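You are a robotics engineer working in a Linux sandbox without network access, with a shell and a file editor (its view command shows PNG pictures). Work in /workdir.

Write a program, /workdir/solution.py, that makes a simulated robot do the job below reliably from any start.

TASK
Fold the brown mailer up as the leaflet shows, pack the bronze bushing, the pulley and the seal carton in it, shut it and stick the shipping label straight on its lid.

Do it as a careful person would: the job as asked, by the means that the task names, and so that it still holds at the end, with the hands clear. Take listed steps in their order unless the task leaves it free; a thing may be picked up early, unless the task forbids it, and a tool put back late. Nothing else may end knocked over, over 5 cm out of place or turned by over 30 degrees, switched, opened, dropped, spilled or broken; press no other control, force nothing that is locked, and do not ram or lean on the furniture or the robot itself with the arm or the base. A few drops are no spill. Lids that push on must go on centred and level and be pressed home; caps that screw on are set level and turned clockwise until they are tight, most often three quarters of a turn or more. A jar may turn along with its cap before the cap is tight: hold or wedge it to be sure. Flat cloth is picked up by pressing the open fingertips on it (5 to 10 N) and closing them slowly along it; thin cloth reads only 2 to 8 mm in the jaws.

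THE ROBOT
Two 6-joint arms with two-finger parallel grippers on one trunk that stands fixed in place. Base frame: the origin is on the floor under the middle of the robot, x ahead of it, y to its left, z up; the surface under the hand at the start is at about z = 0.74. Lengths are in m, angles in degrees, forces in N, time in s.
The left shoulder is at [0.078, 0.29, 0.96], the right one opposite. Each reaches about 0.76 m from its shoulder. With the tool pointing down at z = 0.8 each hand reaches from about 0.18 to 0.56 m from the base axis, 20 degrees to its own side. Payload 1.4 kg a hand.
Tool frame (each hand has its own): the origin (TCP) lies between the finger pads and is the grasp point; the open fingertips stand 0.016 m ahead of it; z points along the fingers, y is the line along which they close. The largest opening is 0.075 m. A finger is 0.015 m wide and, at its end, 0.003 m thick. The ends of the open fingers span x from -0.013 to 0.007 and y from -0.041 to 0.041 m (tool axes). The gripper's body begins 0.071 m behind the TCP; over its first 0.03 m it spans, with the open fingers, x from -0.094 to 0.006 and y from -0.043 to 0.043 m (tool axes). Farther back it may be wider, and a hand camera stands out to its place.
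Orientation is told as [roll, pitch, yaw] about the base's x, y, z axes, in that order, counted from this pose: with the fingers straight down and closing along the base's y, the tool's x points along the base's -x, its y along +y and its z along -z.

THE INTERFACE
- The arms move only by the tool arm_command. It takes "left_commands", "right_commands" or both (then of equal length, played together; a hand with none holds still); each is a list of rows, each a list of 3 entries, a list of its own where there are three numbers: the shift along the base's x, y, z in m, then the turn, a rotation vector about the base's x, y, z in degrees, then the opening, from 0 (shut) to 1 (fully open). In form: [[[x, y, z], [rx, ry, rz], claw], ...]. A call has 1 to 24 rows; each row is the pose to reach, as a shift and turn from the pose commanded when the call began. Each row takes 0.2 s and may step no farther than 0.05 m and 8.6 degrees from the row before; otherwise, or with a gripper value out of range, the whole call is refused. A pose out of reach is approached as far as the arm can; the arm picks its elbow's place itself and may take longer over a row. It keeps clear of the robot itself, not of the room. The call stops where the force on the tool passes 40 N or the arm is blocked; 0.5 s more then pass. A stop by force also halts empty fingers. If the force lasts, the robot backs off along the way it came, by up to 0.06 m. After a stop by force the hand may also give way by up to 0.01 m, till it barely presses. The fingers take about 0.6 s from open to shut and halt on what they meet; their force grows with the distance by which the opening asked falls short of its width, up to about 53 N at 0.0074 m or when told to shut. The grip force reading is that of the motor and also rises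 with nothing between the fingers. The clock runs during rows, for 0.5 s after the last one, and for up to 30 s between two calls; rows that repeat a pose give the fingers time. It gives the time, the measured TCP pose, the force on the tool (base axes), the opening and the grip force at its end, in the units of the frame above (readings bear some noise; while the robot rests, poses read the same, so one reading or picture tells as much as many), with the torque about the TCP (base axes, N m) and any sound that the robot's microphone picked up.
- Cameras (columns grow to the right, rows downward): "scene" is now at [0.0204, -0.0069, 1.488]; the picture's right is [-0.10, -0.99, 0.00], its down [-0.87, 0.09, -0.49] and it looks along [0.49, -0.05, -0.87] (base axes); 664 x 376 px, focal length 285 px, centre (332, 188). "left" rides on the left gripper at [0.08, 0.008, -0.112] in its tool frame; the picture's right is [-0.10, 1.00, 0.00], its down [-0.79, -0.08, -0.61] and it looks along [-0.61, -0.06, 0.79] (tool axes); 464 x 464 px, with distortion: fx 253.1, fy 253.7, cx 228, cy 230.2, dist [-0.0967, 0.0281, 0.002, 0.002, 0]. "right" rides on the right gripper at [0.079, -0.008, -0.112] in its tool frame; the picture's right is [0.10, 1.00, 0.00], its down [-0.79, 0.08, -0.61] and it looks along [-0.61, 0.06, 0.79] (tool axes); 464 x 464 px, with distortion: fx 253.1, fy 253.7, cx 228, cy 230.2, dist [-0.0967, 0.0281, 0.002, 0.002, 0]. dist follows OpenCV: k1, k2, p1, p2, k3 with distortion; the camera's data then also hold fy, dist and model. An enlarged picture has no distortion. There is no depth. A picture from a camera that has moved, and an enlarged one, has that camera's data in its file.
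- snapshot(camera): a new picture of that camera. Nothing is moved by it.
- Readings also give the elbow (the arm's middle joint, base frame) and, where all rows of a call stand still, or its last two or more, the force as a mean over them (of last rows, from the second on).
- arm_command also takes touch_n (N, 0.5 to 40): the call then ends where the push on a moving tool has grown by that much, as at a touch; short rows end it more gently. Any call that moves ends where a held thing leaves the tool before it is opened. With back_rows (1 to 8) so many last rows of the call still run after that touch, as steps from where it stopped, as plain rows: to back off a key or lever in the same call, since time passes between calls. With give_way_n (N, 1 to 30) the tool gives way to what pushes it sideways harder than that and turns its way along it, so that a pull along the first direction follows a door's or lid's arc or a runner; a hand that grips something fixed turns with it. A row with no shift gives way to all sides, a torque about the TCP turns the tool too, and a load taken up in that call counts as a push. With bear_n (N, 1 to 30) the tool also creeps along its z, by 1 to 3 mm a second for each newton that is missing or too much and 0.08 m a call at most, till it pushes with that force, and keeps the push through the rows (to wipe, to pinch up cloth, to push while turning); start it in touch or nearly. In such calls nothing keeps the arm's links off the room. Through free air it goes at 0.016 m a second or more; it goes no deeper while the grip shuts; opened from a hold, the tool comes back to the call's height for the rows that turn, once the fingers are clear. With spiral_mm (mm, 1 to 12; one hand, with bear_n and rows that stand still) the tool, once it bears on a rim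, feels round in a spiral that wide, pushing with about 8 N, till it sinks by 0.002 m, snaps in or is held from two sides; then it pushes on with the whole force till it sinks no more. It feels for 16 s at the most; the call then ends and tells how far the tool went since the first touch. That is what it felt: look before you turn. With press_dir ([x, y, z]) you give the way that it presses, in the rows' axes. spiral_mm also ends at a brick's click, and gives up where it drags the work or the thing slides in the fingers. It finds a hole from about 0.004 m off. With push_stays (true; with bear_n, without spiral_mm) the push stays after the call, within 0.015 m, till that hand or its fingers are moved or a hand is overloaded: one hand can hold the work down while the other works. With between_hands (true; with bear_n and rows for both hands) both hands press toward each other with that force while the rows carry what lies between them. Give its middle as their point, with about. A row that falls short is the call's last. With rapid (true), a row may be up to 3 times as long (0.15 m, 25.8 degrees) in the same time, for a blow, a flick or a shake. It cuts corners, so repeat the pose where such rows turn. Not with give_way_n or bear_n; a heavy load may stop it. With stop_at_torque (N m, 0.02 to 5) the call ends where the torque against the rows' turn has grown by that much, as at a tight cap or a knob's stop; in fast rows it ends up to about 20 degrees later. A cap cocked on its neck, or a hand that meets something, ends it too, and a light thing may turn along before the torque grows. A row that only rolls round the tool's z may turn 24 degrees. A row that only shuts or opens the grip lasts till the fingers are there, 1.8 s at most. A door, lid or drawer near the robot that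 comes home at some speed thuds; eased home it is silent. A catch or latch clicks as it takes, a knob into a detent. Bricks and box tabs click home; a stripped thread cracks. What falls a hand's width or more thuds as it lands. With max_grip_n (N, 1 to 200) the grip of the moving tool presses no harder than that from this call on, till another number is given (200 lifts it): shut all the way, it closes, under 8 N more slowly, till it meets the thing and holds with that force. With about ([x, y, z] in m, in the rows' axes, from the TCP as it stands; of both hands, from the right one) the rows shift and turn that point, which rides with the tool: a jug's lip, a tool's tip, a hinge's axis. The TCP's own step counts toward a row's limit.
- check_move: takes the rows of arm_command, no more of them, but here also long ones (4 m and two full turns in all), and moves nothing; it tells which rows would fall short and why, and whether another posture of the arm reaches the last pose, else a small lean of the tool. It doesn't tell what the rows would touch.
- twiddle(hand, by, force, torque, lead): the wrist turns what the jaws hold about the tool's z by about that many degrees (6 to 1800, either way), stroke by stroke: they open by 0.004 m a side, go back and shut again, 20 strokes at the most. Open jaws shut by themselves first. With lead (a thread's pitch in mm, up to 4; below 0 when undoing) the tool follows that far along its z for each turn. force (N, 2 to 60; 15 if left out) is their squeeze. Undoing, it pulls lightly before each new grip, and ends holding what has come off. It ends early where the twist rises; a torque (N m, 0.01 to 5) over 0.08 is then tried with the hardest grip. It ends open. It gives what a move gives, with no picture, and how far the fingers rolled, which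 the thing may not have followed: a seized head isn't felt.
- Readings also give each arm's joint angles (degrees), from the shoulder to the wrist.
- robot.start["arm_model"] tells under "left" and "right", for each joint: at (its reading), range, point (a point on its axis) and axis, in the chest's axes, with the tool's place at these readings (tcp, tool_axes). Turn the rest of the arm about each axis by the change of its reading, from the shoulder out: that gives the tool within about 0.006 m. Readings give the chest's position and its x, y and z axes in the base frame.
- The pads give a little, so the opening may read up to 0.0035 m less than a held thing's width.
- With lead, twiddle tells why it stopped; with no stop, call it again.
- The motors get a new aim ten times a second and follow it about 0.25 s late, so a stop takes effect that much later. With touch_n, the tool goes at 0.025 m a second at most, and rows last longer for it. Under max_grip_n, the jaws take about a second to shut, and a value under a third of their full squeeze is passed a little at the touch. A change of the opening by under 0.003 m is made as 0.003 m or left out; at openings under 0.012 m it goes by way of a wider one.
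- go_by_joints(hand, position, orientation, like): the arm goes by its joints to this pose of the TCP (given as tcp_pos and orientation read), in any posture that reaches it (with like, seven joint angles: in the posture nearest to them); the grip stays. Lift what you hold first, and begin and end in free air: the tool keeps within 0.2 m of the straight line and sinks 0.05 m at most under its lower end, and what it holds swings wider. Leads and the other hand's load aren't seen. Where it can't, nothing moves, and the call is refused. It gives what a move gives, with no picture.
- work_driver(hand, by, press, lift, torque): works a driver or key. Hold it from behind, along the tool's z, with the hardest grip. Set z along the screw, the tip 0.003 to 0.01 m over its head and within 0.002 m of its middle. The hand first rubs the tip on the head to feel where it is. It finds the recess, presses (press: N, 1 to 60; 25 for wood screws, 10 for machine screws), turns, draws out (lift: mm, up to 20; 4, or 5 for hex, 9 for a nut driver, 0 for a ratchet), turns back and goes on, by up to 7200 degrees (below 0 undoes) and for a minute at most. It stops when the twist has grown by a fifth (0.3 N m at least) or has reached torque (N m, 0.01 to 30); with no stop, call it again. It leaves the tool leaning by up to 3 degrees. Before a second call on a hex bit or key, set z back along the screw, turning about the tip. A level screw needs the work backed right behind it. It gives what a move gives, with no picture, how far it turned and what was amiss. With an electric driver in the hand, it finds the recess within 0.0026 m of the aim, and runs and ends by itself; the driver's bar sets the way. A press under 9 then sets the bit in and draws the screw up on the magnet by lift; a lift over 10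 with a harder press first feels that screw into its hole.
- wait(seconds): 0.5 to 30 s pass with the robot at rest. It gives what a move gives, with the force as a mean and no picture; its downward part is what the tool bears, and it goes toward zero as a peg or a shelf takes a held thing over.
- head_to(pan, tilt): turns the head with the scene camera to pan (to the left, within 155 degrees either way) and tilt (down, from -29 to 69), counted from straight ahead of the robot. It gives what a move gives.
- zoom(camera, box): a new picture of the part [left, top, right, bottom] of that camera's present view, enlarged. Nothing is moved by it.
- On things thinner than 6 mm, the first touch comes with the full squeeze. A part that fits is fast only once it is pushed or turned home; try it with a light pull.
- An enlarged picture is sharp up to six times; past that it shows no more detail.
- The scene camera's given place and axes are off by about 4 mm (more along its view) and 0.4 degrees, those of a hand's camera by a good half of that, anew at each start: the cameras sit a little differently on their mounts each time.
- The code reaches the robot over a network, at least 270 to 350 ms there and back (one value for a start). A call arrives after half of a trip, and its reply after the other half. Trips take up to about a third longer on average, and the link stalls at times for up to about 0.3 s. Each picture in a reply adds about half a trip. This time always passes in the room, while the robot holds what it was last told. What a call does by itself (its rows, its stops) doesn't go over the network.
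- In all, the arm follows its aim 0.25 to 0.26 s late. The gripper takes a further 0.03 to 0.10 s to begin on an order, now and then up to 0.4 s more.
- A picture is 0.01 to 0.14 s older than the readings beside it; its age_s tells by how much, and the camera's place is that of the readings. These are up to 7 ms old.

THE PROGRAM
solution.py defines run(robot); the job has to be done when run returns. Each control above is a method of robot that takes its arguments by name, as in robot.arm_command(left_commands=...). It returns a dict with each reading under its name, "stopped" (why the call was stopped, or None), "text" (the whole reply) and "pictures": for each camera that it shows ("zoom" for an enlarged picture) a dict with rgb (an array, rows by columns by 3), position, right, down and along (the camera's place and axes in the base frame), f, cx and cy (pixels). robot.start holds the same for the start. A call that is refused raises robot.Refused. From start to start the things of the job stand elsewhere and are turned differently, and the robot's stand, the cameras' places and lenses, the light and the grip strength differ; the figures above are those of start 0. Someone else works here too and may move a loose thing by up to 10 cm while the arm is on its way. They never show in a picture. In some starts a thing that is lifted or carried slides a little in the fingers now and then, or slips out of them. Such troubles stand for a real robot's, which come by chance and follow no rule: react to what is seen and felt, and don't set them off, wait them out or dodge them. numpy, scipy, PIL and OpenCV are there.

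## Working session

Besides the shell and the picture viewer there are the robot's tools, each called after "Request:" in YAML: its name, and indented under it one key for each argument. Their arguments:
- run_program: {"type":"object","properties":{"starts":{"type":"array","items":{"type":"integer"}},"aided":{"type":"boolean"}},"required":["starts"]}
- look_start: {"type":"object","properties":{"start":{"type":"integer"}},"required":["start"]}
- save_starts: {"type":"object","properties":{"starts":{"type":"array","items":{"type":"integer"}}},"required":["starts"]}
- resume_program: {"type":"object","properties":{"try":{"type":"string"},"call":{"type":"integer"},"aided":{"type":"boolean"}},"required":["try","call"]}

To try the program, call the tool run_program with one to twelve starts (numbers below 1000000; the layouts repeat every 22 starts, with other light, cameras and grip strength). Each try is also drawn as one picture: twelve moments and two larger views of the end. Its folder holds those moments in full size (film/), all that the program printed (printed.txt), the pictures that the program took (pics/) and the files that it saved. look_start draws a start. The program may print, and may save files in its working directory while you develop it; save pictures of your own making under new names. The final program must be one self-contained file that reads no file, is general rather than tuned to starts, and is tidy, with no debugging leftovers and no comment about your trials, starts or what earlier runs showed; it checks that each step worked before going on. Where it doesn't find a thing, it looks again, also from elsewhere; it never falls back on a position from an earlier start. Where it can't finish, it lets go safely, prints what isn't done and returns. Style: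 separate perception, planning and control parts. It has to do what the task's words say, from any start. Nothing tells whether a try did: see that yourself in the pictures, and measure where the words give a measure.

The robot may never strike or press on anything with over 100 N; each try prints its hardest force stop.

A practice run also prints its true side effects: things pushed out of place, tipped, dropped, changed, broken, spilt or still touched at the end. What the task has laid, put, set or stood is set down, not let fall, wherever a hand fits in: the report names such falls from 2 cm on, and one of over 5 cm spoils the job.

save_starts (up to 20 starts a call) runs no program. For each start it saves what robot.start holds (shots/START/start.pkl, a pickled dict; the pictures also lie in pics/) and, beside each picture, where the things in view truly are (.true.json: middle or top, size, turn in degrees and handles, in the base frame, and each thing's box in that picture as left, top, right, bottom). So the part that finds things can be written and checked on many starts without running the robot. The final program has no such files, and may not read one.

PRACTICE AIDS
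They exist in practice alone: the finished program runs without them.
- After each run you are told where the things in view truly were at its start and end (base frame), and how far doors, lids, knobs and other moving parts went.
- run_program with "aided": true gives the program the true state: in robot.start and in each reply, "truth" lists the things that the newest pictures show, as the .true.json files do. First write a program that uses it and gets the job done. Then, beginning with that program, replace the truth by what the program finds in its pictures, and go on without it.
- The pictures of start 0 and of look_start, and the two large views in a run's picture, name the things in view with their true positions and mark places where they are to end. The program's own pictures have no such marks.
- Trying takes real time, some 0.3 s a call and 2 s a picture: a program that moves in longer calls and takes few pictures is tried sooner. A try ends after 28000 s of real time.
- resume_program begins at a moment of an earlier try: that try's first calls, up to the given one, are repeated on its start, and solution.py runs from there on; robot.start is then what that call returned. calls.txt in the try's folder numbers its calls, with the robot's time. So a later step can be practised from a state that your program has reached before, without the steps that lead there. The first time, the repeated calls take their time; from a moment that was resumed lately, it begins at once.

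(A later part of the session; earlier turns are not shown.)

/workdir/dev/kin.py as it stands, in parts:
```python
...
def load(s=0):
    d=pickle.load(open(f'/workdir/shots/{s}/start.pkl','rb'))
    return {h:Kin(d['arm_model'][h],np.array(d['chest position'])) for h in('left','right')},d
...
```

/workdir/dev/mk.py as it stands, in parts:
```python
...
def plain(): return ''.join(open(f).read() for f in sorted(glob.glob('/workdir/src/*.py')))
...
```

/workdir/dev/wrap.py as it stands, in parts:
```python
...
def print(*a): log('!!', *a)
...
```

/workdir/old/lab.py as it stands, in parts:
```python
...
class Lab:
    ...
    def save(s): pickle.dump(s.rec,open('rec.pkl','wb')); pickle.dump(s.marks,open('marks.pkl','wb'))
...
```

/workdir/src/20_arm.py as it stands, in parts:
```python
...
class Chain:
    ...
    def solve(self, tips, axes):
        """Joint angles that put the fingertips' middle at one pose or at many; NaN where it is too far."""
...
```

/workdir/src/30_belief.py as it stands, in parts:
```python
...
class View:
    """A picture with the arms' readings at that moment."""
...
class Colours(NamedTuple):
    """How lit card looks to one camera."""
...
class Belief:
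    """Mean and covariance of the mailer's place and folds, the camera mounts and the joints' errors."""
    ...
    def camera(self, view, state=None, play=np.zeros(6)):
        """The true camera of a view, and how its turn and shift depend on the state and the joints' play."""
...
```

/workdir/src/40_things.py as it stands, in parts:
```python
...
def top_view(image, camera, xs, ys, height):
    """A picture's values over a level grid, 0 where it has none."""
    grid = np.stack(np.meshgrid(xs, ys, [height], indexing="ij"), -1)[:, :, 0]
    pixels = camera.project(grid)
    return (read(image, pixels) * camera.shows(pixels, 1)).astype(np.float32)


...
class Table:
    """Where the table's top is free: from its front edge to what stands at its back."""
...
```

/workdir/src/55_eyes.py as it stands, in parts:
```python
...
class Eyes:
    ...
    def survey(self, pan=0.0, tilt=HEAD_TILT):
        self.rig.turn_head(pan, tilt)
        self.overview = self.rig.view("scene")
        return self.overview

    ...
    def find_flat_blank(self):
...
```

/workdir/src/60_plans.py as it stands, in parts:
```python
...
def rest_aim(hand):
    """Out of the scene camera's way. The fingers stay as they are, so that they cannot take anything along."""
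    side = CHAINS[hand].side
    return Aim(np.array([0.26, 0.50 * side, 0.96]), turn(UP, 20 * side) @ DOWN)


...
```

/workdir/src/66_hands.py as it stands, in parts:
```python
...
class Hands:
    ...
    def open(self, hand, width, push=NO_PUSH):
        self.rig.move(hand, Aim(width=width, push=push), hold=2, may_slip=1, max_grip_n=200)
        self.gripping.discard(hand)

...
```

```bash
cd /workdir; nproc; uptime; ls runs/129_start640 runs/129_start640/film runs/129_start640/pics; cat dev/wrap.py; cat dev/tr.sh; ls runs | awk -F_ '$1>=110' | tr '\n' ' '
```

```text
2
 09:49:20 up  2:46,  0 users,  load average: 0.00, 0.00, 0.01
runs/129_start640:
calls.txt
film
film.png
pics
printed.txt
solution.py

runs/129_start640/film:
00_0s.png
01_46s.png
02_96s.png
03_166s.png
04_232s.png
05_333s.png
06_466s.png
07_641s.png
08_836s.png
09_1040s.png
10_1218s.png
11_1295s.png

runs/129_start640/pics:
583_zoom.json
583_zoom.png
584_left.json
584_left.png
585_scene.json
585_scene.png


# ---------------------------------------------------------------- development wrapper
import pickle, time, traceback, builtins
np.set_printoptions(suppress=True, precision=1, linewidth=220)
_log = open('log.txt', 'w')
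def log(*a): builtins.print('  ' * Dev.depth + ' '.join(map(str, a)), file=_log, flush=True)
def print(*a): log('!!', *a)
SHORT = lambda k: ''.join(w[0] for w in k.replace('brown mailer ', '').replace('lid wing','Wing').replace('wall top','Top').replace('outer wall','Outer').replace('inner wall','Inner').split())
class Dev:
    n = 0; truth = {}; now = {}; marks = {}; views = []; job = None; last = None; npic = 0; depth = 0; step = 0; shown = {}; trace = True; keep = True
_trace = open('trace.txt', 'w')
class Proxy:
    def __init__(s, robot): s._r = robot; s.start = robot.start; s.Refused = robot.Refused; s.note(robot.start)
    def note(s, r):
        Dev.last = r
        for t in r.get('truth') or []:
            Dev.truth[t['name']] = t
            if 'now' in t: Dev.now[t['name'].replace('brown mailer ', '')] = t['now']
    def __getattr__(s, name):
        def call(**kw):
            try: r = getattr(s._r, name)(**kw)
            except s.Refused as e: log('#%d REFUSED' % Dev.n, str(e)[:200]); raise
            Dev.n += 1; s.note(r)
            ex = {k: v for k, v in r.items() if not k.startswith(('left_', 'right_', 'chest', 'head', 'truth', 'pict', 'text', 'time', 'left joints', 'right joints', 'stopped in', 'stops so far')) and v is not None and v != ''}
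            if ex: log('#%d EXTRA' % Dev.n, str(ex)[:260])
            return r
        return call
def viewdata(v, rgb=True): return (v.name, {k: x for k, x in v.picture.items() if rgb or k != 'rgb'}, v.joints, v.widths)
def plain(b):
    d = dict(b.__dict__); d['colours'] = {k: tuple(v) for k, v in d['colours'].items()}; d['things'] = {k: tuple(v) for k, v in d['things'].items()}
    t = d['table']; d['table'] = t and (t.front, t.back, (t.bare > .9)); return d
def unplain(b, d):
    b.__dict__.update(d); b.colours = {k: Colours(*v[:3]) for k, v in d['colours'].items()}; b.things = {k: Sighting(*v) for k, v in d['things'].items()}
    if d['table']: b.table = Table.__new__(Table); b.table.front, b.table.back, b.table.bare = d['table']
    return b
def snapshot_state(job):
    ov = job.eyes.overview
    import zlib
    return zlib.compress(pickle.dumps(dict(n=Dev.n, step=Dev.step, truth=Dev.truth, belief=plain(job.belief), rows={h: tuple(a.row) for h, a in job.rig.arms.items()},
        reads={h: (a.joints, a.width) for h, a in job.rig.arms.items()}, overview=ov and viewdata(ov, False), label=job.label_grip, gripping=job.hands.gripping)))
def restore_state(job, blob):
    import zlib
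    d = pickle.loads(zlib.decompress(blob)); Dev.n = d['n']; Dev.step = d['step']; Dev.truth = {**d['truth'], **Dev.truth}; unplain(job.belief, d['belief']); job.label_grip = d['label']; job.hands.gripping = d['gripping']
    for h, a in job.rig.arms.items(): a.row = Row(*d['rows'][h]); a.joints, a.width = d['reads'][h]
    if d['overview']:
        n, p, j, w = d['overview']; job.eyes.overview = View(n, dict(p, rgb=np.zeros((376, 664, 3), np.uint8)), j, w)
def mark(): Dev.marks[str(Dev.n)] = snapshot_state(Dev.job)
def changed():
    c = {SHORT(k): round(v) for k, v in sorted(Dev.now.items()) if abs(v - Dev.shown.get(k, 0)) > 2.5}
    Dev.shown.update({k: v for k, v in Dev.now.items() if SHORT(k) in c}); return ' '.join('%s=%d' % kv for kv in c.items())
def where():
    m = Dev.truth.get('brown mailer'); return '(%.0f,%.0f,%.0f%s)' % (m['centre'][0] * 1e3, m['centre'][1] * 1e3, m['yaw'], ' tilt %s' % m['tilt'] if m['tilt'] else '') if m else ''
def wrapped(cls, name, after, before=None):
    f = getattr(cls, name)
    def g(s, *a, **k):
        t = time.time(); x = before and before(s, *a, **k)
        r = f(s, *a, **k); after(s, r, a, time.time() - t); return r
    setattr(cls, name, g)
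_play = Rig.play
def play(s, rows, hold=0, may_slip=0, **o):
    try: return _play(s, rows, hold, may_slip, **o)
    finally:
        M = Dev.job.mailer; out = []
        for h in rows:
            a = s.arms[h]; p = a.pose()[0]; f = lambda v: '[%.0f %.0f %.0f]' % tuple(v)
            out.append('%s %s lag%s F%s w%.0f' % (h[0], f(M.axes.T @ (p - M.origin) * 1e3), f(M.axes.T @ (a.aim().tip - p) * 1e3), f(M.axes.T @ a.force), a.width * 1e3))
        last = getattr(Dev, 'traced', {}); c = {k: v for k, v in Dev.now.items() if abs(v - last.get(k, 0)) > 1.5}; Dev.traced = {**last, **c}
        w = where(); builtins.print('#%d' % Dev.n, ' | '.join(out), w if w != getattr(Dev, 'w', '') else '', ' '.join('%s=%.0f' % (SHORT(k), v) for k, v in sorted(c.items())), file=_trace, flush=True); Dev.w = w
Rig.play = play
def _view(s, v, a, t):
    Dev.npic += 1
    if Dev.keep:
        n, p, j, w = viewdata(v); Dev.views.append(dict(view=(n, dict(p, rgb=cv2.imencode('.png', p['rgb'])[1]), j, w), n=Dev.n, prior=pickle.dumps(dict(plain(Dev.job.belief), table=None)), truth=Dev.last.get('truth'), now=dict(Dev.now)))
wrapped(Rig, 'view', _view)
def _look(tag):
    def after(s, r, a, t):
        M = s.belief.mailer(); m = Dev.truth.get('brown mailer')
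        err = ' '.join('%s%+.0f' % (SHORT(k), M.angles[k] - v) for k, v in sorted(Dev.now.items()) if k in M.angles and abs(M.angles[k] - v) > 5) if tag == 'look' else ''
        log('#%d %s p%d %.0fs' % (Dev.n, tag, Dev.npic - 1, t), where(), 'd(%.0f,%.0f,%.0f)' % (*(M.origin[:2] - m['centre'][:2]) * 1e3, wrap(M.yaw - m['yaw'])) if m else '(%.0f,%.0f,%.0f) %s' % (*M.origin[:2] * 1e3, M.yaw, {SHORT(k): round(v) for k, v in M.angles.items() if k in s.belief.springy}), changed() if tag == 'look' else '', 'ERR ' + err if err else '')
    return after
wrapped(Eyes, 'look', _look('look')); wrapped(Eyes, 'glance', _look('glance'))
def _thing(name, r, tag):
    t = Dev.truth.get(name)
    log('#%d %s %s p%d' % (Dev.n, tag, name, Dev.npic - 1), 'NONE' if r is None else '(%.0f,%.0f,%.0f) q%.2f' % (*r.place[:2] * 1e3, r.yaw, r.quality), 'true (%.0f,%.0f,%.0f,%.0f) tilt %s' % (*np.array(t['centre']) * 1e3, t['yaw'], t['tilt']) if t else '')
wrapped(Eyes, 'spot', lambda s, r, a, t: _thing(a[0], r, 'spot')); wrapped(Eyes, 'sight_from', lambda s, r, a, t: _thing(a[1], r, 'hand'))
wrapped(Eyes, 'calibrate_with', lambda s, r, a, t: r is None and log('#%d calibration view unfit' % Dev.n))
wrapped(Eyes, 'find_flat_blank', lambda s, r, a, t: log('table %.3f %.3f' % (s.belief.table.front, s.belief.table.back), where()))
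_room = require_room
def require_room(hand, cost, *a):
    if cost > getattr(Dev, 'tell', 15): log('cost', hand, '%.0f' % cost, inspect_name())
    _room(hand, cost, *a)
_best = best_option
def best_option(options):
    hand, plan = _best(options); a = plan if isinstance(plan, (Pinch, Carry)) else None
    M = Dev.job.mailer; cost = min(o[0] for o in options)
    if isinstance(plan, Pinch): log('pinch', hand, np.round((plan.hinge - M.origin) @ M.axes * 1e3)[:2], 'z', np.round(plan.axes[:, 2] @ M.axes, 2).tolist(), 'tilt', plan.tilt, 'cost %.1f' % cost)
    elif isinstance(plan, Carry): log('carry lean %.0f cost %.1f' % (np.degrees(np.arccos(-plan.take.axes[2, 2])), cost))
    else: log('plan', hand, 'z', np.round(plan[0].axes[:, 2] @ M.axes, 2).tolist(), 'x', np.round(plan[0].axes[:, 0] @ M.axes, 1).tolist(), 'cost %.1f' % cost)
    return hand, plan
_pl = plan_label
def plan_label(p, m):
    r = _pl(p, m); log('label at yaw %.0f' % m.yaw, [int(v) for v in r[2]], 'take lean %.0f' % np.degrees(np.arccos(-r[1][0].axes[2, 2])), 'cost %.1f' % r[0]); return r
_carry = plan_carry
def plan_carry(*a):
    c = _carry(*a); M = Dev.job.mailer
    log('carry take lean %.0f put tilt %.0f z' % (np.degrees(np.arccos(-c.take.axes[2, 2])), np.degrees(np.arccos(min(c.put.axes[2] @ c.take.axes[2], 1)))), np.round(c.put.axes[:, 2] @ M.axes, 2).tolist(), 'x', np.round(c.put.axes[:, 0] @ M.axes, 1).tolist()); return c
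def inspect_name(): return '<'.join(f.name for f in traceback.extract_stack()[-3:-5:-1])
_achieve = Job.attempt
def achieve(s, goal, action, *arguments, **k):
    def act(*a):
        mark()
        log('#%d > %s' % (Dev.n, goal)); builtins.print('>', goal, file=_trace); Dev.depth += 1
        try: action(*a)
        finally: Dev.depth -= 1
    _achieve(s, goal, act, *arguments, **k)
Job.attempt = achieve
def run(robot):
    if 'left_tcp_pos' not in robot.start: robot.start.update({k: v for k, v in pickle.load(open('/workdir/shots/0/start.pkl', 'rb')).items() if k != 'truth'})
    job = Dev.job = Job(Proxy(robot)); t = time.time()
    if 'RESUME' in globals(): restore_state(job, RESUME)
    try:
        if 'experiment' in globals() and experiment(job): return
        for Dev.step, (name, step) in list(enumerate(job.steps()))[Dev.step:LAST + 1]:
            mark(); log('#%d == %s (%.0f s)' % (Dev.n, name, time.time() - t)); step()
        log('FINISHED'); mark()
    except Failure as e: Dev.depth = 0; log('FAILED', e)
    except Exception: Dev.depth = 0; log('CRASH', traceback.format_exc()[-900:])
    finally:
        pickle.dump(Dev.views, open('views.pkl', 'wb')); pickle.dump(Dev.marks, open('marks.pkl', 'wb')); log('calls', Dev.n, 'real %.0f s' % (time.time() - t))
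#!/bin/bash
# dev/tr.sh RUN START FROM TO: trace
cd /workdir; awk -F'#' -v a=$3 -v b=$4 '$2+0>=a && $2+0<=b' runs/$1_start$2/trace.txt | cut -c1-${W:-170}
110_start15 110_start21 110_start22 110_start24 110_start29 110_start31 110_start32 110_start35 110_start36 110_start39 110_start4 110_start42 113_start21 113_start22 113_start31 113_start4 114_start101 114_start102 114_start106 114_start111 114_start21 114_start22 114_start24 114_start31 114_start32 114_start35 114_start36 114_start4 115_start101 115_start102 115_start106 115_start111 115_start113 115_start124 115_start127 115_start132 115_start21 115_start31 115_start32 115_start35 116_start113 116_start132 116_start203 116_start204 116_start205 116_start206 116_start209 116_start21 116_start210 116_start213 116_start214 116_start217 117_start113 117_start124 117_start205 117_start21 118_start124 118_start132 118_start203 118_start204 118_start206 118_start209 118_start21 118_start210 118_start213 118_start214 118_start217 118_start218 119_start113 119_start132 119_start206 119_start21 119_start213 119_start217 119_start221 119_start222 119_start229 119_start231 119_start236 119_start240 120_start224 120_start225 120_start226 120_start227 120_start230 120_start232 120_start233 120_start234 120_start237 120_start238 120_start241 120_start242 121_start225 122_start419 122_start420 122_start421 122_start423 122_start426 122_start427 122_start429 122_start433 122_start434 122_start437 122_start438 122_start439 123_start420 123_start438 124_start506 124_start508 124_start510 124_start512 124_start513 124_start516 124_start518 124_start519 124_start520 124_start523 124_start524 124_start526 125_start518 125_start524 126_start113 126_start132 126_start213 126_start231 126_start232 126_start233 126_start518 126_start524 127_start626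 127_start627 127_start628 127_start629 127_start630 127_start631 127_start632 127_start633 127_start634 127_start635 127_start636 127_start637 128_start638 128_start639 128_start640 128_start641 128_start642 128_start643 128_start644 128_start645 128_start646 128_start647 129_start640 
```

View /workdir/runs/129_start640/film.png

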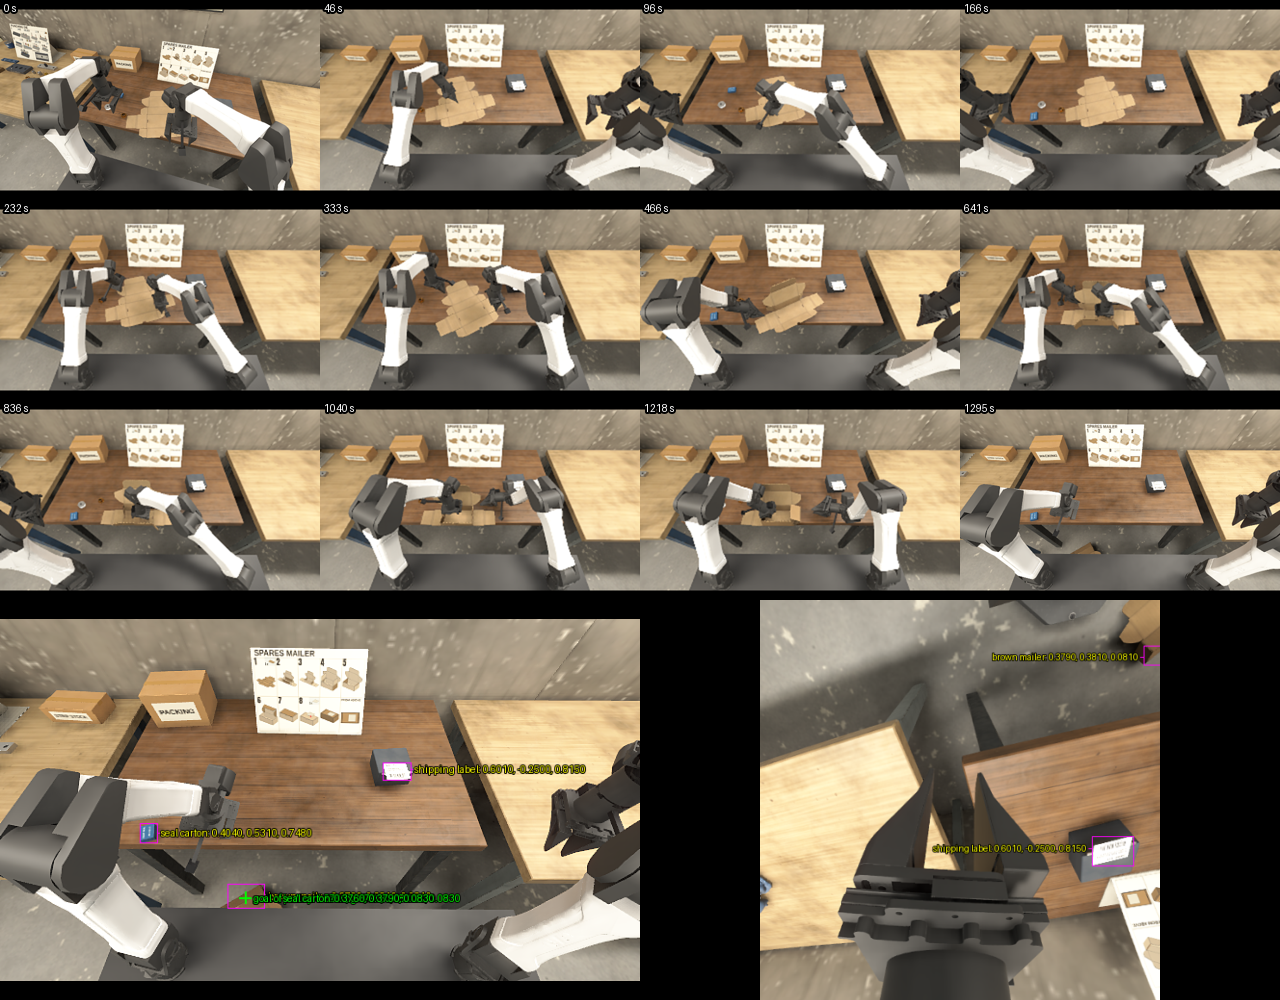

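```bash
cd /workdir && python3 - <<'EOF'
import json,numpy as np
from PIL import Image,ImageDraw
ims=[]
for f in ('runs/128_start640/pics/571_zoom','runs/128_start640/pics/573_zoom','runs/129_start640/pics/583_zoom'):
    c=json.load(open(f+'.json')); im=Image.open(f+'.png').convert('RGB'); print(im.size)
    d=ImageDraw.Draw(im)
    def pr(p):
        v=np.array(p)-c['position']; z=v@c['along']; return (c['cx']+c['f']*(v@c['right'])/z, c['cy']+c['f']*(v@c['down'])/z)
    for x in np.arange(.30,.47,.02):
        for y in np.arange(0,.45,.05):
            u=pr((x,y,.74)); d.ellipse([u[0]-1,u[1]-1,u[0]+1,u[1]+1],fill='cyan')
        d.text(pr((x,.40,.74)),'%.2f'%x,fill='yellow')
    for y in np.arange(0,.45,.05): d.text(pr((.3,y,.74)),'%.2f'%y,fill='yellow')
    ims.append(im.resize((1000,int(1000*im.size[1]/im.size[0]))))
m=Image.new('RGB',(1000,sum(i.size[1] for i in ims))); y=0
for i in ims: m.paste(i,(0,y)); y+=i.size[1]
m.save('tmp/a.png')
EOF
grep -n "def stand_for" -A12 src/60_plans.py | cut -c1-180; grep -h "pinch" runs/12[0-6]*/log.txt runs/11[6-9]*/log.txt| grep '163' | awk '{$1=$1};1' | sed 's/cost.*//' | sort | uniq -c | sort -rn | head -30
```

```text
(664, 376)
(664, 376)
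(664, 376)
93:def stand_for_tuck(belief):
94-    """With the tuck flap within easy reach of the left hand."""
95-    return clear_of_feeder(belief, max(0.40, belief.table.front + 0.065), -35)
96-
97-
98:def stand_for_walls(belief):
99-    """Turned so that one hand gets under the lid from the side while the other holds the bottom."""
100-    return clear_of_feeder(belief, min(max(0.39, belief.table.front + 0.075), belief.table.back - 0.285), -60)
101-
102-
103:def stand_for_sides(belief):
104-    """Square to the robot, with room for the right hand between the mailer and the feeder."""
105-    return Stand(max(0.40, belief.table.front + 0.045), 0.135, -90)
106-
107-
108:def stand_for_lid(belief):
109-    """Within the reach of both hands from above."""
110-    return Stand(max(0.395, belief.table.front + 0.055), 0.03, -90)
111-
112-
113-TURNING_POINT = np.array([0.0, 0.035, 0.0])  # the middle of the flat blank's outline
114-
115-
116-def stands_along(corners, step=15.0):
117-    """Stands on the way through corners (x, y of the turning point, yaw), at most a step of yaw or 2 mm a degree apart."""
118-    poses = [corners[0]]
119-    for a, b in zip(corners, corners[1:]):
120-        count = int(np.ceil(max(abs(b[2] - a[2]), np.hypot(*(b - a)[:2]) / (2 * MM)) / step - 1e-6))
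     22 pinch right [163. -28.] z [-0.0, 0.34, -0.94] tilt 36 
     21 pinch right [163. -28.] z [0.0, 0.34, -0.94] tilt 36 
     20 pinch left [-163. -28.] z [-0.0, 0.34, -0.94] tilt 36 
     15 pinch left [-163. -28.] z [0.0, 0.34, -0.94] tilt 36 
      3 pinch left [-163. -28.] z [-0.0, 0.17, -0.98] tilt 36 
      1 pinch right [163. -28.] z [0.0, 0.17, -0.98] tilt 36 
      1 pinch left [163. -28.] z [-0.0, -0.17, -0.98] tilt 36 
      1 pinch left [-163. -28.] z [0.0, 0.17, -0.98] tilt 36 
```

View /workdir/tmp/a.png

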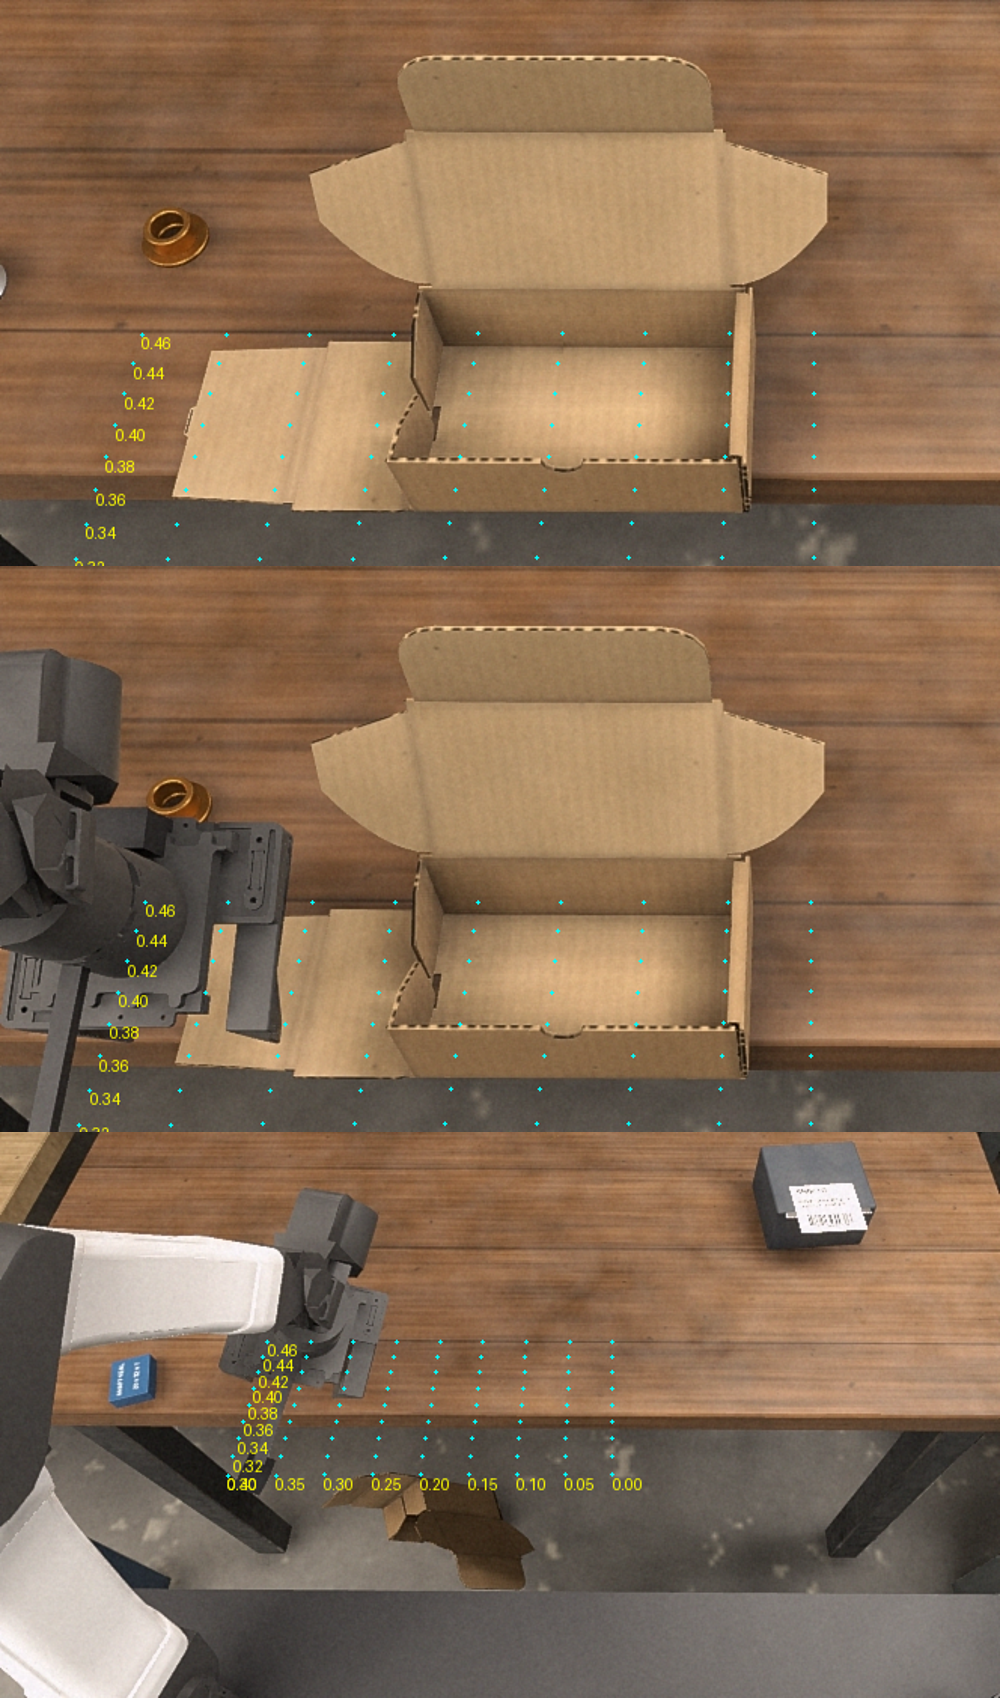

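```bash
cd /workdir && grep -n "table\.front\|table\.back\|self\.front" src/*.py | cut -c1-210; grep -n "class Table" -A50 src/*.py | cut -d- -f3- | cut -c1-200; for d in runs/11[4-9]* runs/12[0-6]*; do [ -f $d/log.txt ] && { n=${d##*start}; echo "$((n%22)) $(grep -m1 '^table' $d/log.txt | cut -d' ' -f2)"; }; done | awk 'NF==2{a[$1]=a[$1]" "$2} END{for(k in a) print k, a[k]}' | sort -n
```

```text
src/40_things.py:68:    scores[near[0] + steps < belief.table.front - 0.01] = -2
src/40_things.py:113:        self.front = self.XS[np.argmax(wood[:, np.abs(self.YS) < 0.45].mean(1) > 0.75)] + 0.01
src/40_things.py:114:        leaflet = (paper[:, np.abs(self.YS) < 0.4].sum(1) > 30) & (self.XS > self.front + 0.3)
src/40_things.py:115:        self.back = self.XS[np.argmax(leaflet)] if leaflet.any() else self.front + 0.45
src/55_eyes.py:129:                    zone = np.array([(belief.table.front + belief.table.back) / 2, y, height])
src/60_plans.py:34:        if ((balls[:, 2] - balls[:, 3] < floor).any() or balls[:, 0].max() > table.back - 0.06
src/60_plans.py:86:               belief.table.back - rim[:, 0].max() + 0.01)
src/60_plans.py:95:    return clear_of_feeder(belief, max(0.40, belief.table.front + 0.065), -35)
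src/60_plans.py:100:    return clear_of_feeder(belief, min(max(0.39, belief.table.front + 0.075), belief.table.back - 0.285), -60)
src/60_plans.py:105:    return Stand(max(0.40, belief.table.front + 0.045), 0.135, -90)
src/60_plans.py:110:    return Stand(max(0.395, belief.table.front + 0.055), 0.03, -90)
src/60_plans.py:171:    places = [np.array([x, y, TABLE_Z]) for x in np.arange(table.front + 0.05, table.back - 0.07, 0.015) for y in np.arange(0.25, 0.6, 0.015)]
src/60_plans.py:200:        if min(before[0, 0], after[0, 0]) < planner.belief.table.front + 0.015 or mailer.angles[name] > 8:
src/62_strokes.py:125:            + shortfall(self.belief.table.back - 0.01 - large()[..., 0] - large()[..., 3], 5 * MM)
src/64_folds.py:72:            np.array([(way[2] / 30) ** 2 + 2000 * max(planner.belief.table.front + 0.015 - pinch.hinge[0], 0)
src/64_folds.py:296:    force = 10.0 if mailer.at(0, -BOTTOM_Y, 0)[0] > planner.belief.table.front else 2.0
src/40_things.py:101:class Table:
    """Where the table's top is free: from its front edge to what stands at its back."""

    XS, YS = np.arange(0.15, 0.95, 0.005), np.arange(-0.7, 0.7, 0.005)

    def __init__(self, belief, view):
        camera, colours = belief.camera(view)[0], belief.colours[view.name]
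        warm, bright = view.warmth > colours.warmth - 0.24, view.light > colours.light - 0.28
        wood, paper, bare = (
            top_view(mask.astype(np.float32), camera, self.XS, self.YS, TABLE_Z) > 0.5
            for mask in (warm, bright & ~warm, warm & ~bright)
        )
        self.front = self.XS[np.argmax(wood[:, np.abs(self.YS) < 0.45].mean(1) > 0.75)] + 0.01
        leaflet = (paper[:, np.abs(self.YS) < 0.4].sum(1) > 30) & (self.XS > self.front + 0.3)
        self.back = self.XS[np.argmax(leaflet)] if leaflet.any() else self.front + 0.45
        self.bare = cv2.blur(bare.astype(np.float32), (17, 17))

    def is_bare(self, place):
        return self.bare[np.searchsorted(self.XS, place[0]), np.searchsorted(self.YS, place[1])] > 0.9
0  0.265 0.270 0.275 0.275 0.270 0.275 0.270
1  0.320 0.320 0.320
2  0.365 0.365 0.370
3  0.215 0.215 0.215 0.215 0.215
4  0.230 0.235
5  0.220 0.220 0.220
6  0.270 0.270 0.270
7  0.270 0.270 0.270
8  0.220 0.220 0.215
9  0.265 0.265 0.270
10  0.315 0.315 0.320
11  0.270 0.270 0.270 0.270
12  0.225 0.225 0.225 0.215 0.225 0.215
13  0.315 0.200 0.315 0.310 0.315 0.315
14  0.320 0.315 0.320 0.315 0.315 0.315 0.310
15  0.315 0.315 0.315 0.315
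16  0.270 0.270 0.270
17  0.265 0.275
18  0.315 0.315 0.320 0.315 0.315
19  0.275 0.275 0.275
20  0.315 0.315 0.315
21  0.225 0.225 0.225 0.225 0.225 0.225 0.230
```

```bash
cd /workdir && cat src/55_eyes.py; grep -n "class View" -A45 src/*.py | cut -d- -f3- | cut -c1-200; ls runs/128_start640/pics | sort -n | head -12; grep -l "^table 0.200" runs/*/log.txt
```

```text
# ======================================================================================
# Perception in action: taking the pictures that the estimate needs
# ======================================================================================

HEAD_TILT = 56.0


class Eyes:
    def __init__(self, rig, belief):
        self.rig, self.belief = rig, belief
        self.overview = None

    def survey(self, pan=0.0, tilt=HEAD_TILT):
        self.rig.turn_head(pan, tilt)
        self.overview = self.rig.view("scene")
        return self.overview

    def view_of(self, points, margin):
        """An enlarged picture of the scene that holds some points and a margin round them."""
        camera = self.belief.camera(self.overview)[0]
        pixels, border = camera.project(points), margin * camera.scale_at(points.mean(0))
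        size = np.array([camera.width, camera.height])
        return self.rig.view("scene", np.r_[np.clip(pixels.min(0) - border, 0, size - 20), np.clip(pixels.max(0) + border, 20, size)])

    def fit_flat(self, view, start=None, reaches=(8, 5, 3, 2)):
        """Take a view of the flat blank into the estimate if its edges fit."""
        mean, cov, matches = fit_edges(self.belief, [view], start, reaches)
        if match_share(matches) < 0.6:
            return False
        self.belief.mean, self.belief.cov, self.belief.seen = mean, cov, mean[:ANGLES.stop].copy()
        return True

    def find_flat_blank(self):
        for pan, tilt in ((0, HEAD_TILT), (0, HEAD_TILT + 6), (12, HEAD_TILT), (-12, HEAD_TILT)):
            centre = search_flat_blank(self.belief, self.survey(pan, tilt))[1]
            view = self.view_of(np.array([[*centre, TABLE_Z]]), 0.27)
            self.belief.expect_place(0.02, 5, *search_flat_blank(self.belief, view)[1:])
            if self.fit_flat(view):
                self.belief.colours["scene"] = colours_of_blank(self.belief, view)
                self.belief.table = Table(self.belief, self.overview)
                return
        raise Failure("the flat mailer was not found")

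    def calibrate_with(self, hand):
        """Learn an arm's errors from its camera's view of the flat blank. Returns the colours seen, or None."""
        view = self.rig.view(hand)
        if self.fit_flat(view, align_hand_view(self.belief, view), (5, 3, 2)):
            return colours_of_blank(self.belief, view)
        return None

    def look(self, polish=True):
        """Bring the estimate of the mailer up to date."""
        belief = self.belief
        for crease, spread in zip(CREASES, belief.spread()[ANGLES] / DEG):
            if crease in belief.springy:
                belief.expect_fold(crease, max(spread, 5))
        for margin in (0.03, 0.13, 0.05):
            belief.expect_place(0.01, 3)
            view = self.view_of(np.vstack([corners_of(belief.mailer(state)) for state in (belief.mean, belief.seen)]), margin)
            search = ShapeSearch(belief, view)
            state = self.best_fit(search, polish)
            if search.misfit(state) < 400 and search.camera.shows(search.camera.project(corners_of(belief.mailer(state))), 0).all():
                break
            belief.mean[:ANGLES.stop] = state
            belief.expect({crease: None for crease in belief.springy})
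        mailer = belief.mailer(state)
        if mailer.angles["lid"] > 25 and min(mailer.angles[side + " inner wall"] for side in HANDS) > 80:
            wings = {side + " lid wing": 92 for side in HANDS}
            angles = mailer.folded({**wings, **lid_seen(mailer, view, search.camera)}).angles
            state = np.r_[state[PLACEMENT], np.radians(list(angles.values()))]
        belief.trust(state, 0.01, 3, 2)
        belief.seen = state
        if search.support(state) < 0.4:
            raise Failure("the mailer does not look as it should")

    def best_fit(self, search, polish):
        """The state that explains a view best, out of those that its silhouette and its edges suggest."""
        view, (best, second, *_) = search.view, search.candidates(self.belief.seen)

        def chosen(fits):
            return max(fits, key=lambda fit: search.fine_score(fit[0]) + 10 * fit[1])[0]

        fits = [self.fitted(view, best, 4), self.fitted(view, np.r_[best[PLACEMENT], self.belief.mean[ANGLES]], 6, (10, 7, 5, 3, 2))]
        if polish:
            fits += [self.fitted(view, search.polished(state), 1.5) for state, _ in fits] + [self.fitted(view, second, 4)]
            fits += [self.fitted(view, search.ears_sought(chosen(fits)), 2)]
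        return chosen(fits)

    def glance(self):
        """Bring the mailer's place up to date; hands may hide or bend parts of it."""
        belief = self.belief
        for margin in (0.03, 0.13):
            near = copy.deepcopy(belief)
            near.trust(belief.mean[:ANGLES.stop], 0.01, 3, 2)
            view = self.view_of(corners_of(belief.mailer()), margin)
            state = self.fitted(view, ShapeSearch(near, view).candidates(belief.seen)[0], 2)[0]
            moved = np.linalg.norm(state[:2] - belief.mean[:2])
            belief.mean[PLACEMENT] = belief.seen[PLACEMENT] = state[PLACEMENT]
            if moved < margin:
                return

    def fitted(self, view, state, folds, reaches=(5, 3, 2)):
        """A state of the mailer, refined by its edges, and how many more samples of them fit than do not."""
        near = copy.deepcopy(self.belief)
        near.trust(state, 0.003, 1, folds)
        mean, _, matches = fit_edges(near, [view], None, reaches)
        return mean[:ANGLES.stop], sum(2 * matched - seen for matched, seen in matches.values())

    def spot(self, name, near, reach=0.05):
        """A close look at a thing that should be near a place."""
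        view = self.view_of(near[None], reach + 0.06)
        sighting = find_thing(name, self.belief, view, near, reach)
        return facing_feeder(sighting, self.belief, view) if name == LABEL and near[2] > FEEDER_TOP - MM else sighting

    def find(self, name):
        """Seek a thing where it was, then all over the table, then also with the head turned."""
        belief = self.belief
        height, side = (FEEDER_TOP, -1) if name == LABEL else (TABLE_Z, 1)

        def guesses():
            if name in belief.things:
                yield belief.things[name].place
            for pan in (0, 25 * side):
                if pan:
                    self.survey(pan)
                for y in (0.35 * side, 0.0, -0.35 * side):
                    zone = np.array([(belief.table.front + belief.table.back) / 2, y, height])
                    yield find_thing(name, belief, self.view_of(zone[None], 0.26), zone, 0.34).place

        pose, sightings = self.overview, []
        for near in guesses():
            sightings.append(self.spot(name, near))
            if sightings[-1].quality > 0.6:
                break
        if self.overview is not pose:
            self.survey()
        sighting = max(sightings, key=lambda sighting: sighting.quality)
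        if sighting.quality < 0.35:
            raise Failure(f"the {name} was not found")
        belief.things[name] = sighting
        return sighting

    def sight_from(self, hand, name, near, reach):
        """A thing as a hand's camera sees it, or None."""
        sighting = find_thing(name, self.belief, self.rig.view(hand), near, reach)
        return sighting if sighting.quality > 0.5 else None
src/30_belief.py:45:class View:
    """A picture with the arms' readings at that moment."""

    def __init__(self, name, picture, joints, widths):
        self.name, self.picture, self.joints, self.widths = name, picture, joints, widths
        self.position = np.array(picture["position"], float)
        axes = np.column_stack([picture["right"], picture["down"], picture["along"]])
        self.axes = Rotation.from_matrix(axes).as_matrix()
        logs = np.log(cv2.GaussianBlur(picture["rgb"].astype(np.float32), (0, 0), 0.6) + 4)
        burnt = np.clip((logs[..., 0] - np.log(240)) / 0.05, 0, 1)  # red that is cut off is made up from green and blue
        logs[..., 0] += burnt * np.maximum(1.6 * logs[..., 1] - 0.6 * logs[..., 2] - logs[..., 0], 0)
        self.light = logs[..., 1]
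        self.warmth = cv2.GaussianBlur(logs[..., 0] - logs[..., 2], (0, 0), 1.0)
        self.yellow = cv2.GaussianBlur(2 * logs[..., 1] - logs[..., 0] - logs[..., 2], (0, 0), 1.0)


class Colours(NamedTuple):
    """How lit card looks to one camera."""
    light: float
    warmth: float
    yellow: float


def read(image, pixels):
    return map_coordinates(image, [pixels[..., 1], pixels[..., 0]], order=1, mode="nearest")


PLACEMENT, ANGLES, SCENE_MOUNT = slice(0, 6), slice(6, 22), slice(22, 28)
OFFSETS = {"left": slice(28, 34), "right": slice(46, 52)}
FLEX = {"left": slice(34, 40), "right": slice(52, 58)}
HAND_MOUNT = {"left": slice(40, 46), "right": slice(58, 64)}
BASE_SHIFT = {"left": slice(64, 67), "right": slice(67, 70)}
STATE_SIZE = 70


def zeroing_ties():
    """Each arm's shift nearly cancels what its joints' errors do to the TCP when the tool points down in front of it."""
    ties = np.eye(STATE_SIZE)
    for hand, chain in CHAINS.items():
        joints = chain.solve(chain.base + [0.32, 0, 0.08], DOWN)
        tcp, _, points, axes = chain.forward(joints)
        slopes = np.cross(axes, tcp - points).T
        ties[BASE_SHIFT[hand], OFFSETS[hand]] = -slopes
        ties[BASE_SHIFT[hand], FLEX[hand]] = -slopes * chain.weight_torques(joints)
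    return ties

000_left.json
000_left.png
000_right.json
000_right.png
000_scene.json
000_scene.png
004_scene.json
004_scene.png
005_zoom.json
005_zoom.png
010_left.json
010_left.png
runs/110_start35/log.txt
runs/114_start35/log.txt
```

```bash
cd /workdir && cat > dev/tab.py <<'EOF'
"tab.py GLOB: replays find_flat_blank on saved pictures; caches beliefs"
import sys,glob,json,pickle,os
sys.path.insert(0,'/workdir/dev'); import mk
from PIL import Image
exec(compile(mk.plain(),'sol','exec'))
def pic(f):
    p=json.load(open(f[:-4]+'.json')); p['rgb']=np.array(Image.open(f).convert('RGB')); return p
class FakeRig:
    def __init__(s,d):
        s.files=sorted([f for f in glob.glob(d+'/pics/*.png') if not os.path.basename(f).startswith('000')],key=lambda f:int(os.path.basename(f).split('_')[0]))
        s.joints={h:CHAINS[h].solve(rest_aim(h).tip,rest_aim(h).axes) for h in HANDS}
    def turn_head(s,*a): pass
    def view(s,name,box=None): return View(name,pic(s.files.pop(0)),s.joints,{h:0.03 for h in HANDS})
def load(d):
    c='/workdir/tmp/tab_%s.pkl'%os.path.basename(d); b=Belief(); r=FakeRig(d); e=Eyes(r,b)
    if os.path.exists(c):
        b.mean,b.cov,col=pickle.load(open(c,'rb')); b.colours['scene']=Colours(*col); e.survey()
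    else:
        e.find_flat_blank(); pickle.dump((b.mean,b.cov,tuple(b.colours['scene'])),open(c,'wb'))
    return b,e.overview
if __name__=='__main__':
    for d in sorted(glob.glob('/workdir/runs/'+sys.argv[1])):
        b,v=load(d); t=Table(b,v); n=int(d.split('start')[1])
        cam=b.camera(v)[0]; w=top_view(v.warmth-b.colours['scene'].warmth,cam,t.XS,t.YS,TABLE_Z)[:,np.abs(t.YS)<.45]
        print(os.path.basename(d),n%22,'%.3f %.3f'%(t.front,t.back),' '.join('%3.0f'%(100*x) for x in np.percentile(w,25,axis=1)[:52:3]),flush=True)
EOF
time python3 dev/tab.py '12[78]_*'
```

```text
127_start626 10 0.320 0.760 -45 -45 -45 -39 -38 -38 -39 -38 -38 -38 -36   4  -6  -6  -6  -6  -5  -6
127_start627 11 0.270 0.730 -46 -47 -47 -34 -35 -36 -36 -26   8  -4  -3  -5  -5  -6  -5  -2  -1  -1
127_start628 12 0.225 0.680 -45 -45 -45 -39 -33   1  -0  -1  -1  -1  -2  -1  -2  -1  -0  -1  -1  -1
127_start629 13 0.320 0.765 -43 -44 -44 -39 -38 -38 -38 -38 -38 -37 -35   4  -2  -3  -4  -3  -4  -5
127_start630 14 0.315 0.800 -43 -44 -42 -34 -34 -35 -36 -36 -36 -36 -28   8  -2  -2  -2  -3  -3  -4
127_start631 15 0.315 0.815 -45 -45 -44 -39 -39 -39 -39 -39 -39 -39 -31  10  -2  -3  -3  -2  -1  -2
127_start632 16 0.265 0.720 -44 -44 -42 -34 -35 -35 -36 -18   2  -3  -3  -5  -4  -6  -5  -2  -1   0
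127_start633 17 0.265 0.625 -46 -46 -44 -34 -35 -35 -35 -15   1  -0  -0  -2  -2  -1  -1  -0   0   0
127_start634 18 0.315 0.770 -45 -45 -45 -39 -38 -39 -39 -39 -39 -38 -34   8  -3  -3  -3  -4  -3  -3
127_start635 19 0.270 0.785 -44 -44 -44 -36 -37 -37 -37 -28   8  -6  -6  -7  -6  -7  -8  -3  -2  -1
127_start636 20 0.320 0.735 -44 -44 -44 -39 -38 -38 -38 -38 -38 -38 -36   4   3   1   1   1  -0  -0
127_start637 21 0.225 0.720 -47 -47 -46 -39 -25  -1  -1  -3  -2  -2  -5  -3  -2  -2  -1  -1  -2  -3
128_start638 0 0.270 0.750 -44 -44 -44 -38 -37 -37 -37 -30   7  -1  -2  -3  -4  -6  -6  -1  -1  -2
128_start639 1 0.320 0.795 -46 -47 -47 -41 -41 -41 -41 -41 -41 -41 -38   1  -2  -4  -3  -3  -3  -4
128_start640 2 0.360 0.860 -40 -40 -39 -34 -33 -32 -33 -33 -33 -33 -33 -33 -33 -27  12  -2  -3  -2
128_start641 3 0.220 0.685 -45 -46 -45 -39 -15  -2  -1  -1  -2  -2  -2  -1  -1  -1  -1  -1  -0  -1
128_start642 4 0.225 0.695 -45 -45 -45 -37 -26  -7 -10  -7  -7  -6  -5  -4  -2  -1  -1  -0   0  -0
128_start643 5 0.225 0.720 -44 -44 -44 -37 -28  -3  -9  -6  -7  -5  -7  -3  -1  -1  -0  -1  -1  -1
128_start644 6 0.275 0.755 -44 -45 -45 -41 -39 -39 -39 -37   6  -4  -5  -6  -8  -8 -11  -5  -3  -2
128_start645 7 0.265 0.760 -47 -48 -47 -37 -37 -38 -38 -16   7  -2  -1  -1  -2  -2  -3  -2  -3  -2
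128_start646 8 0.220 0.700 -50 -50 -49 -45 -18  -6  -5  -6  -7  -6  -7  -3  -2  -2  -2  -1  -1  -2
128_start647 9 0.270 0.765 -48 -48 -48 -43 -42 -43 -43 -36   3  -0  -1  -1  -2  -2  -2  -1   0   0
real	0m20.189s
user	0m22.806s
sys	0m0.220s
```

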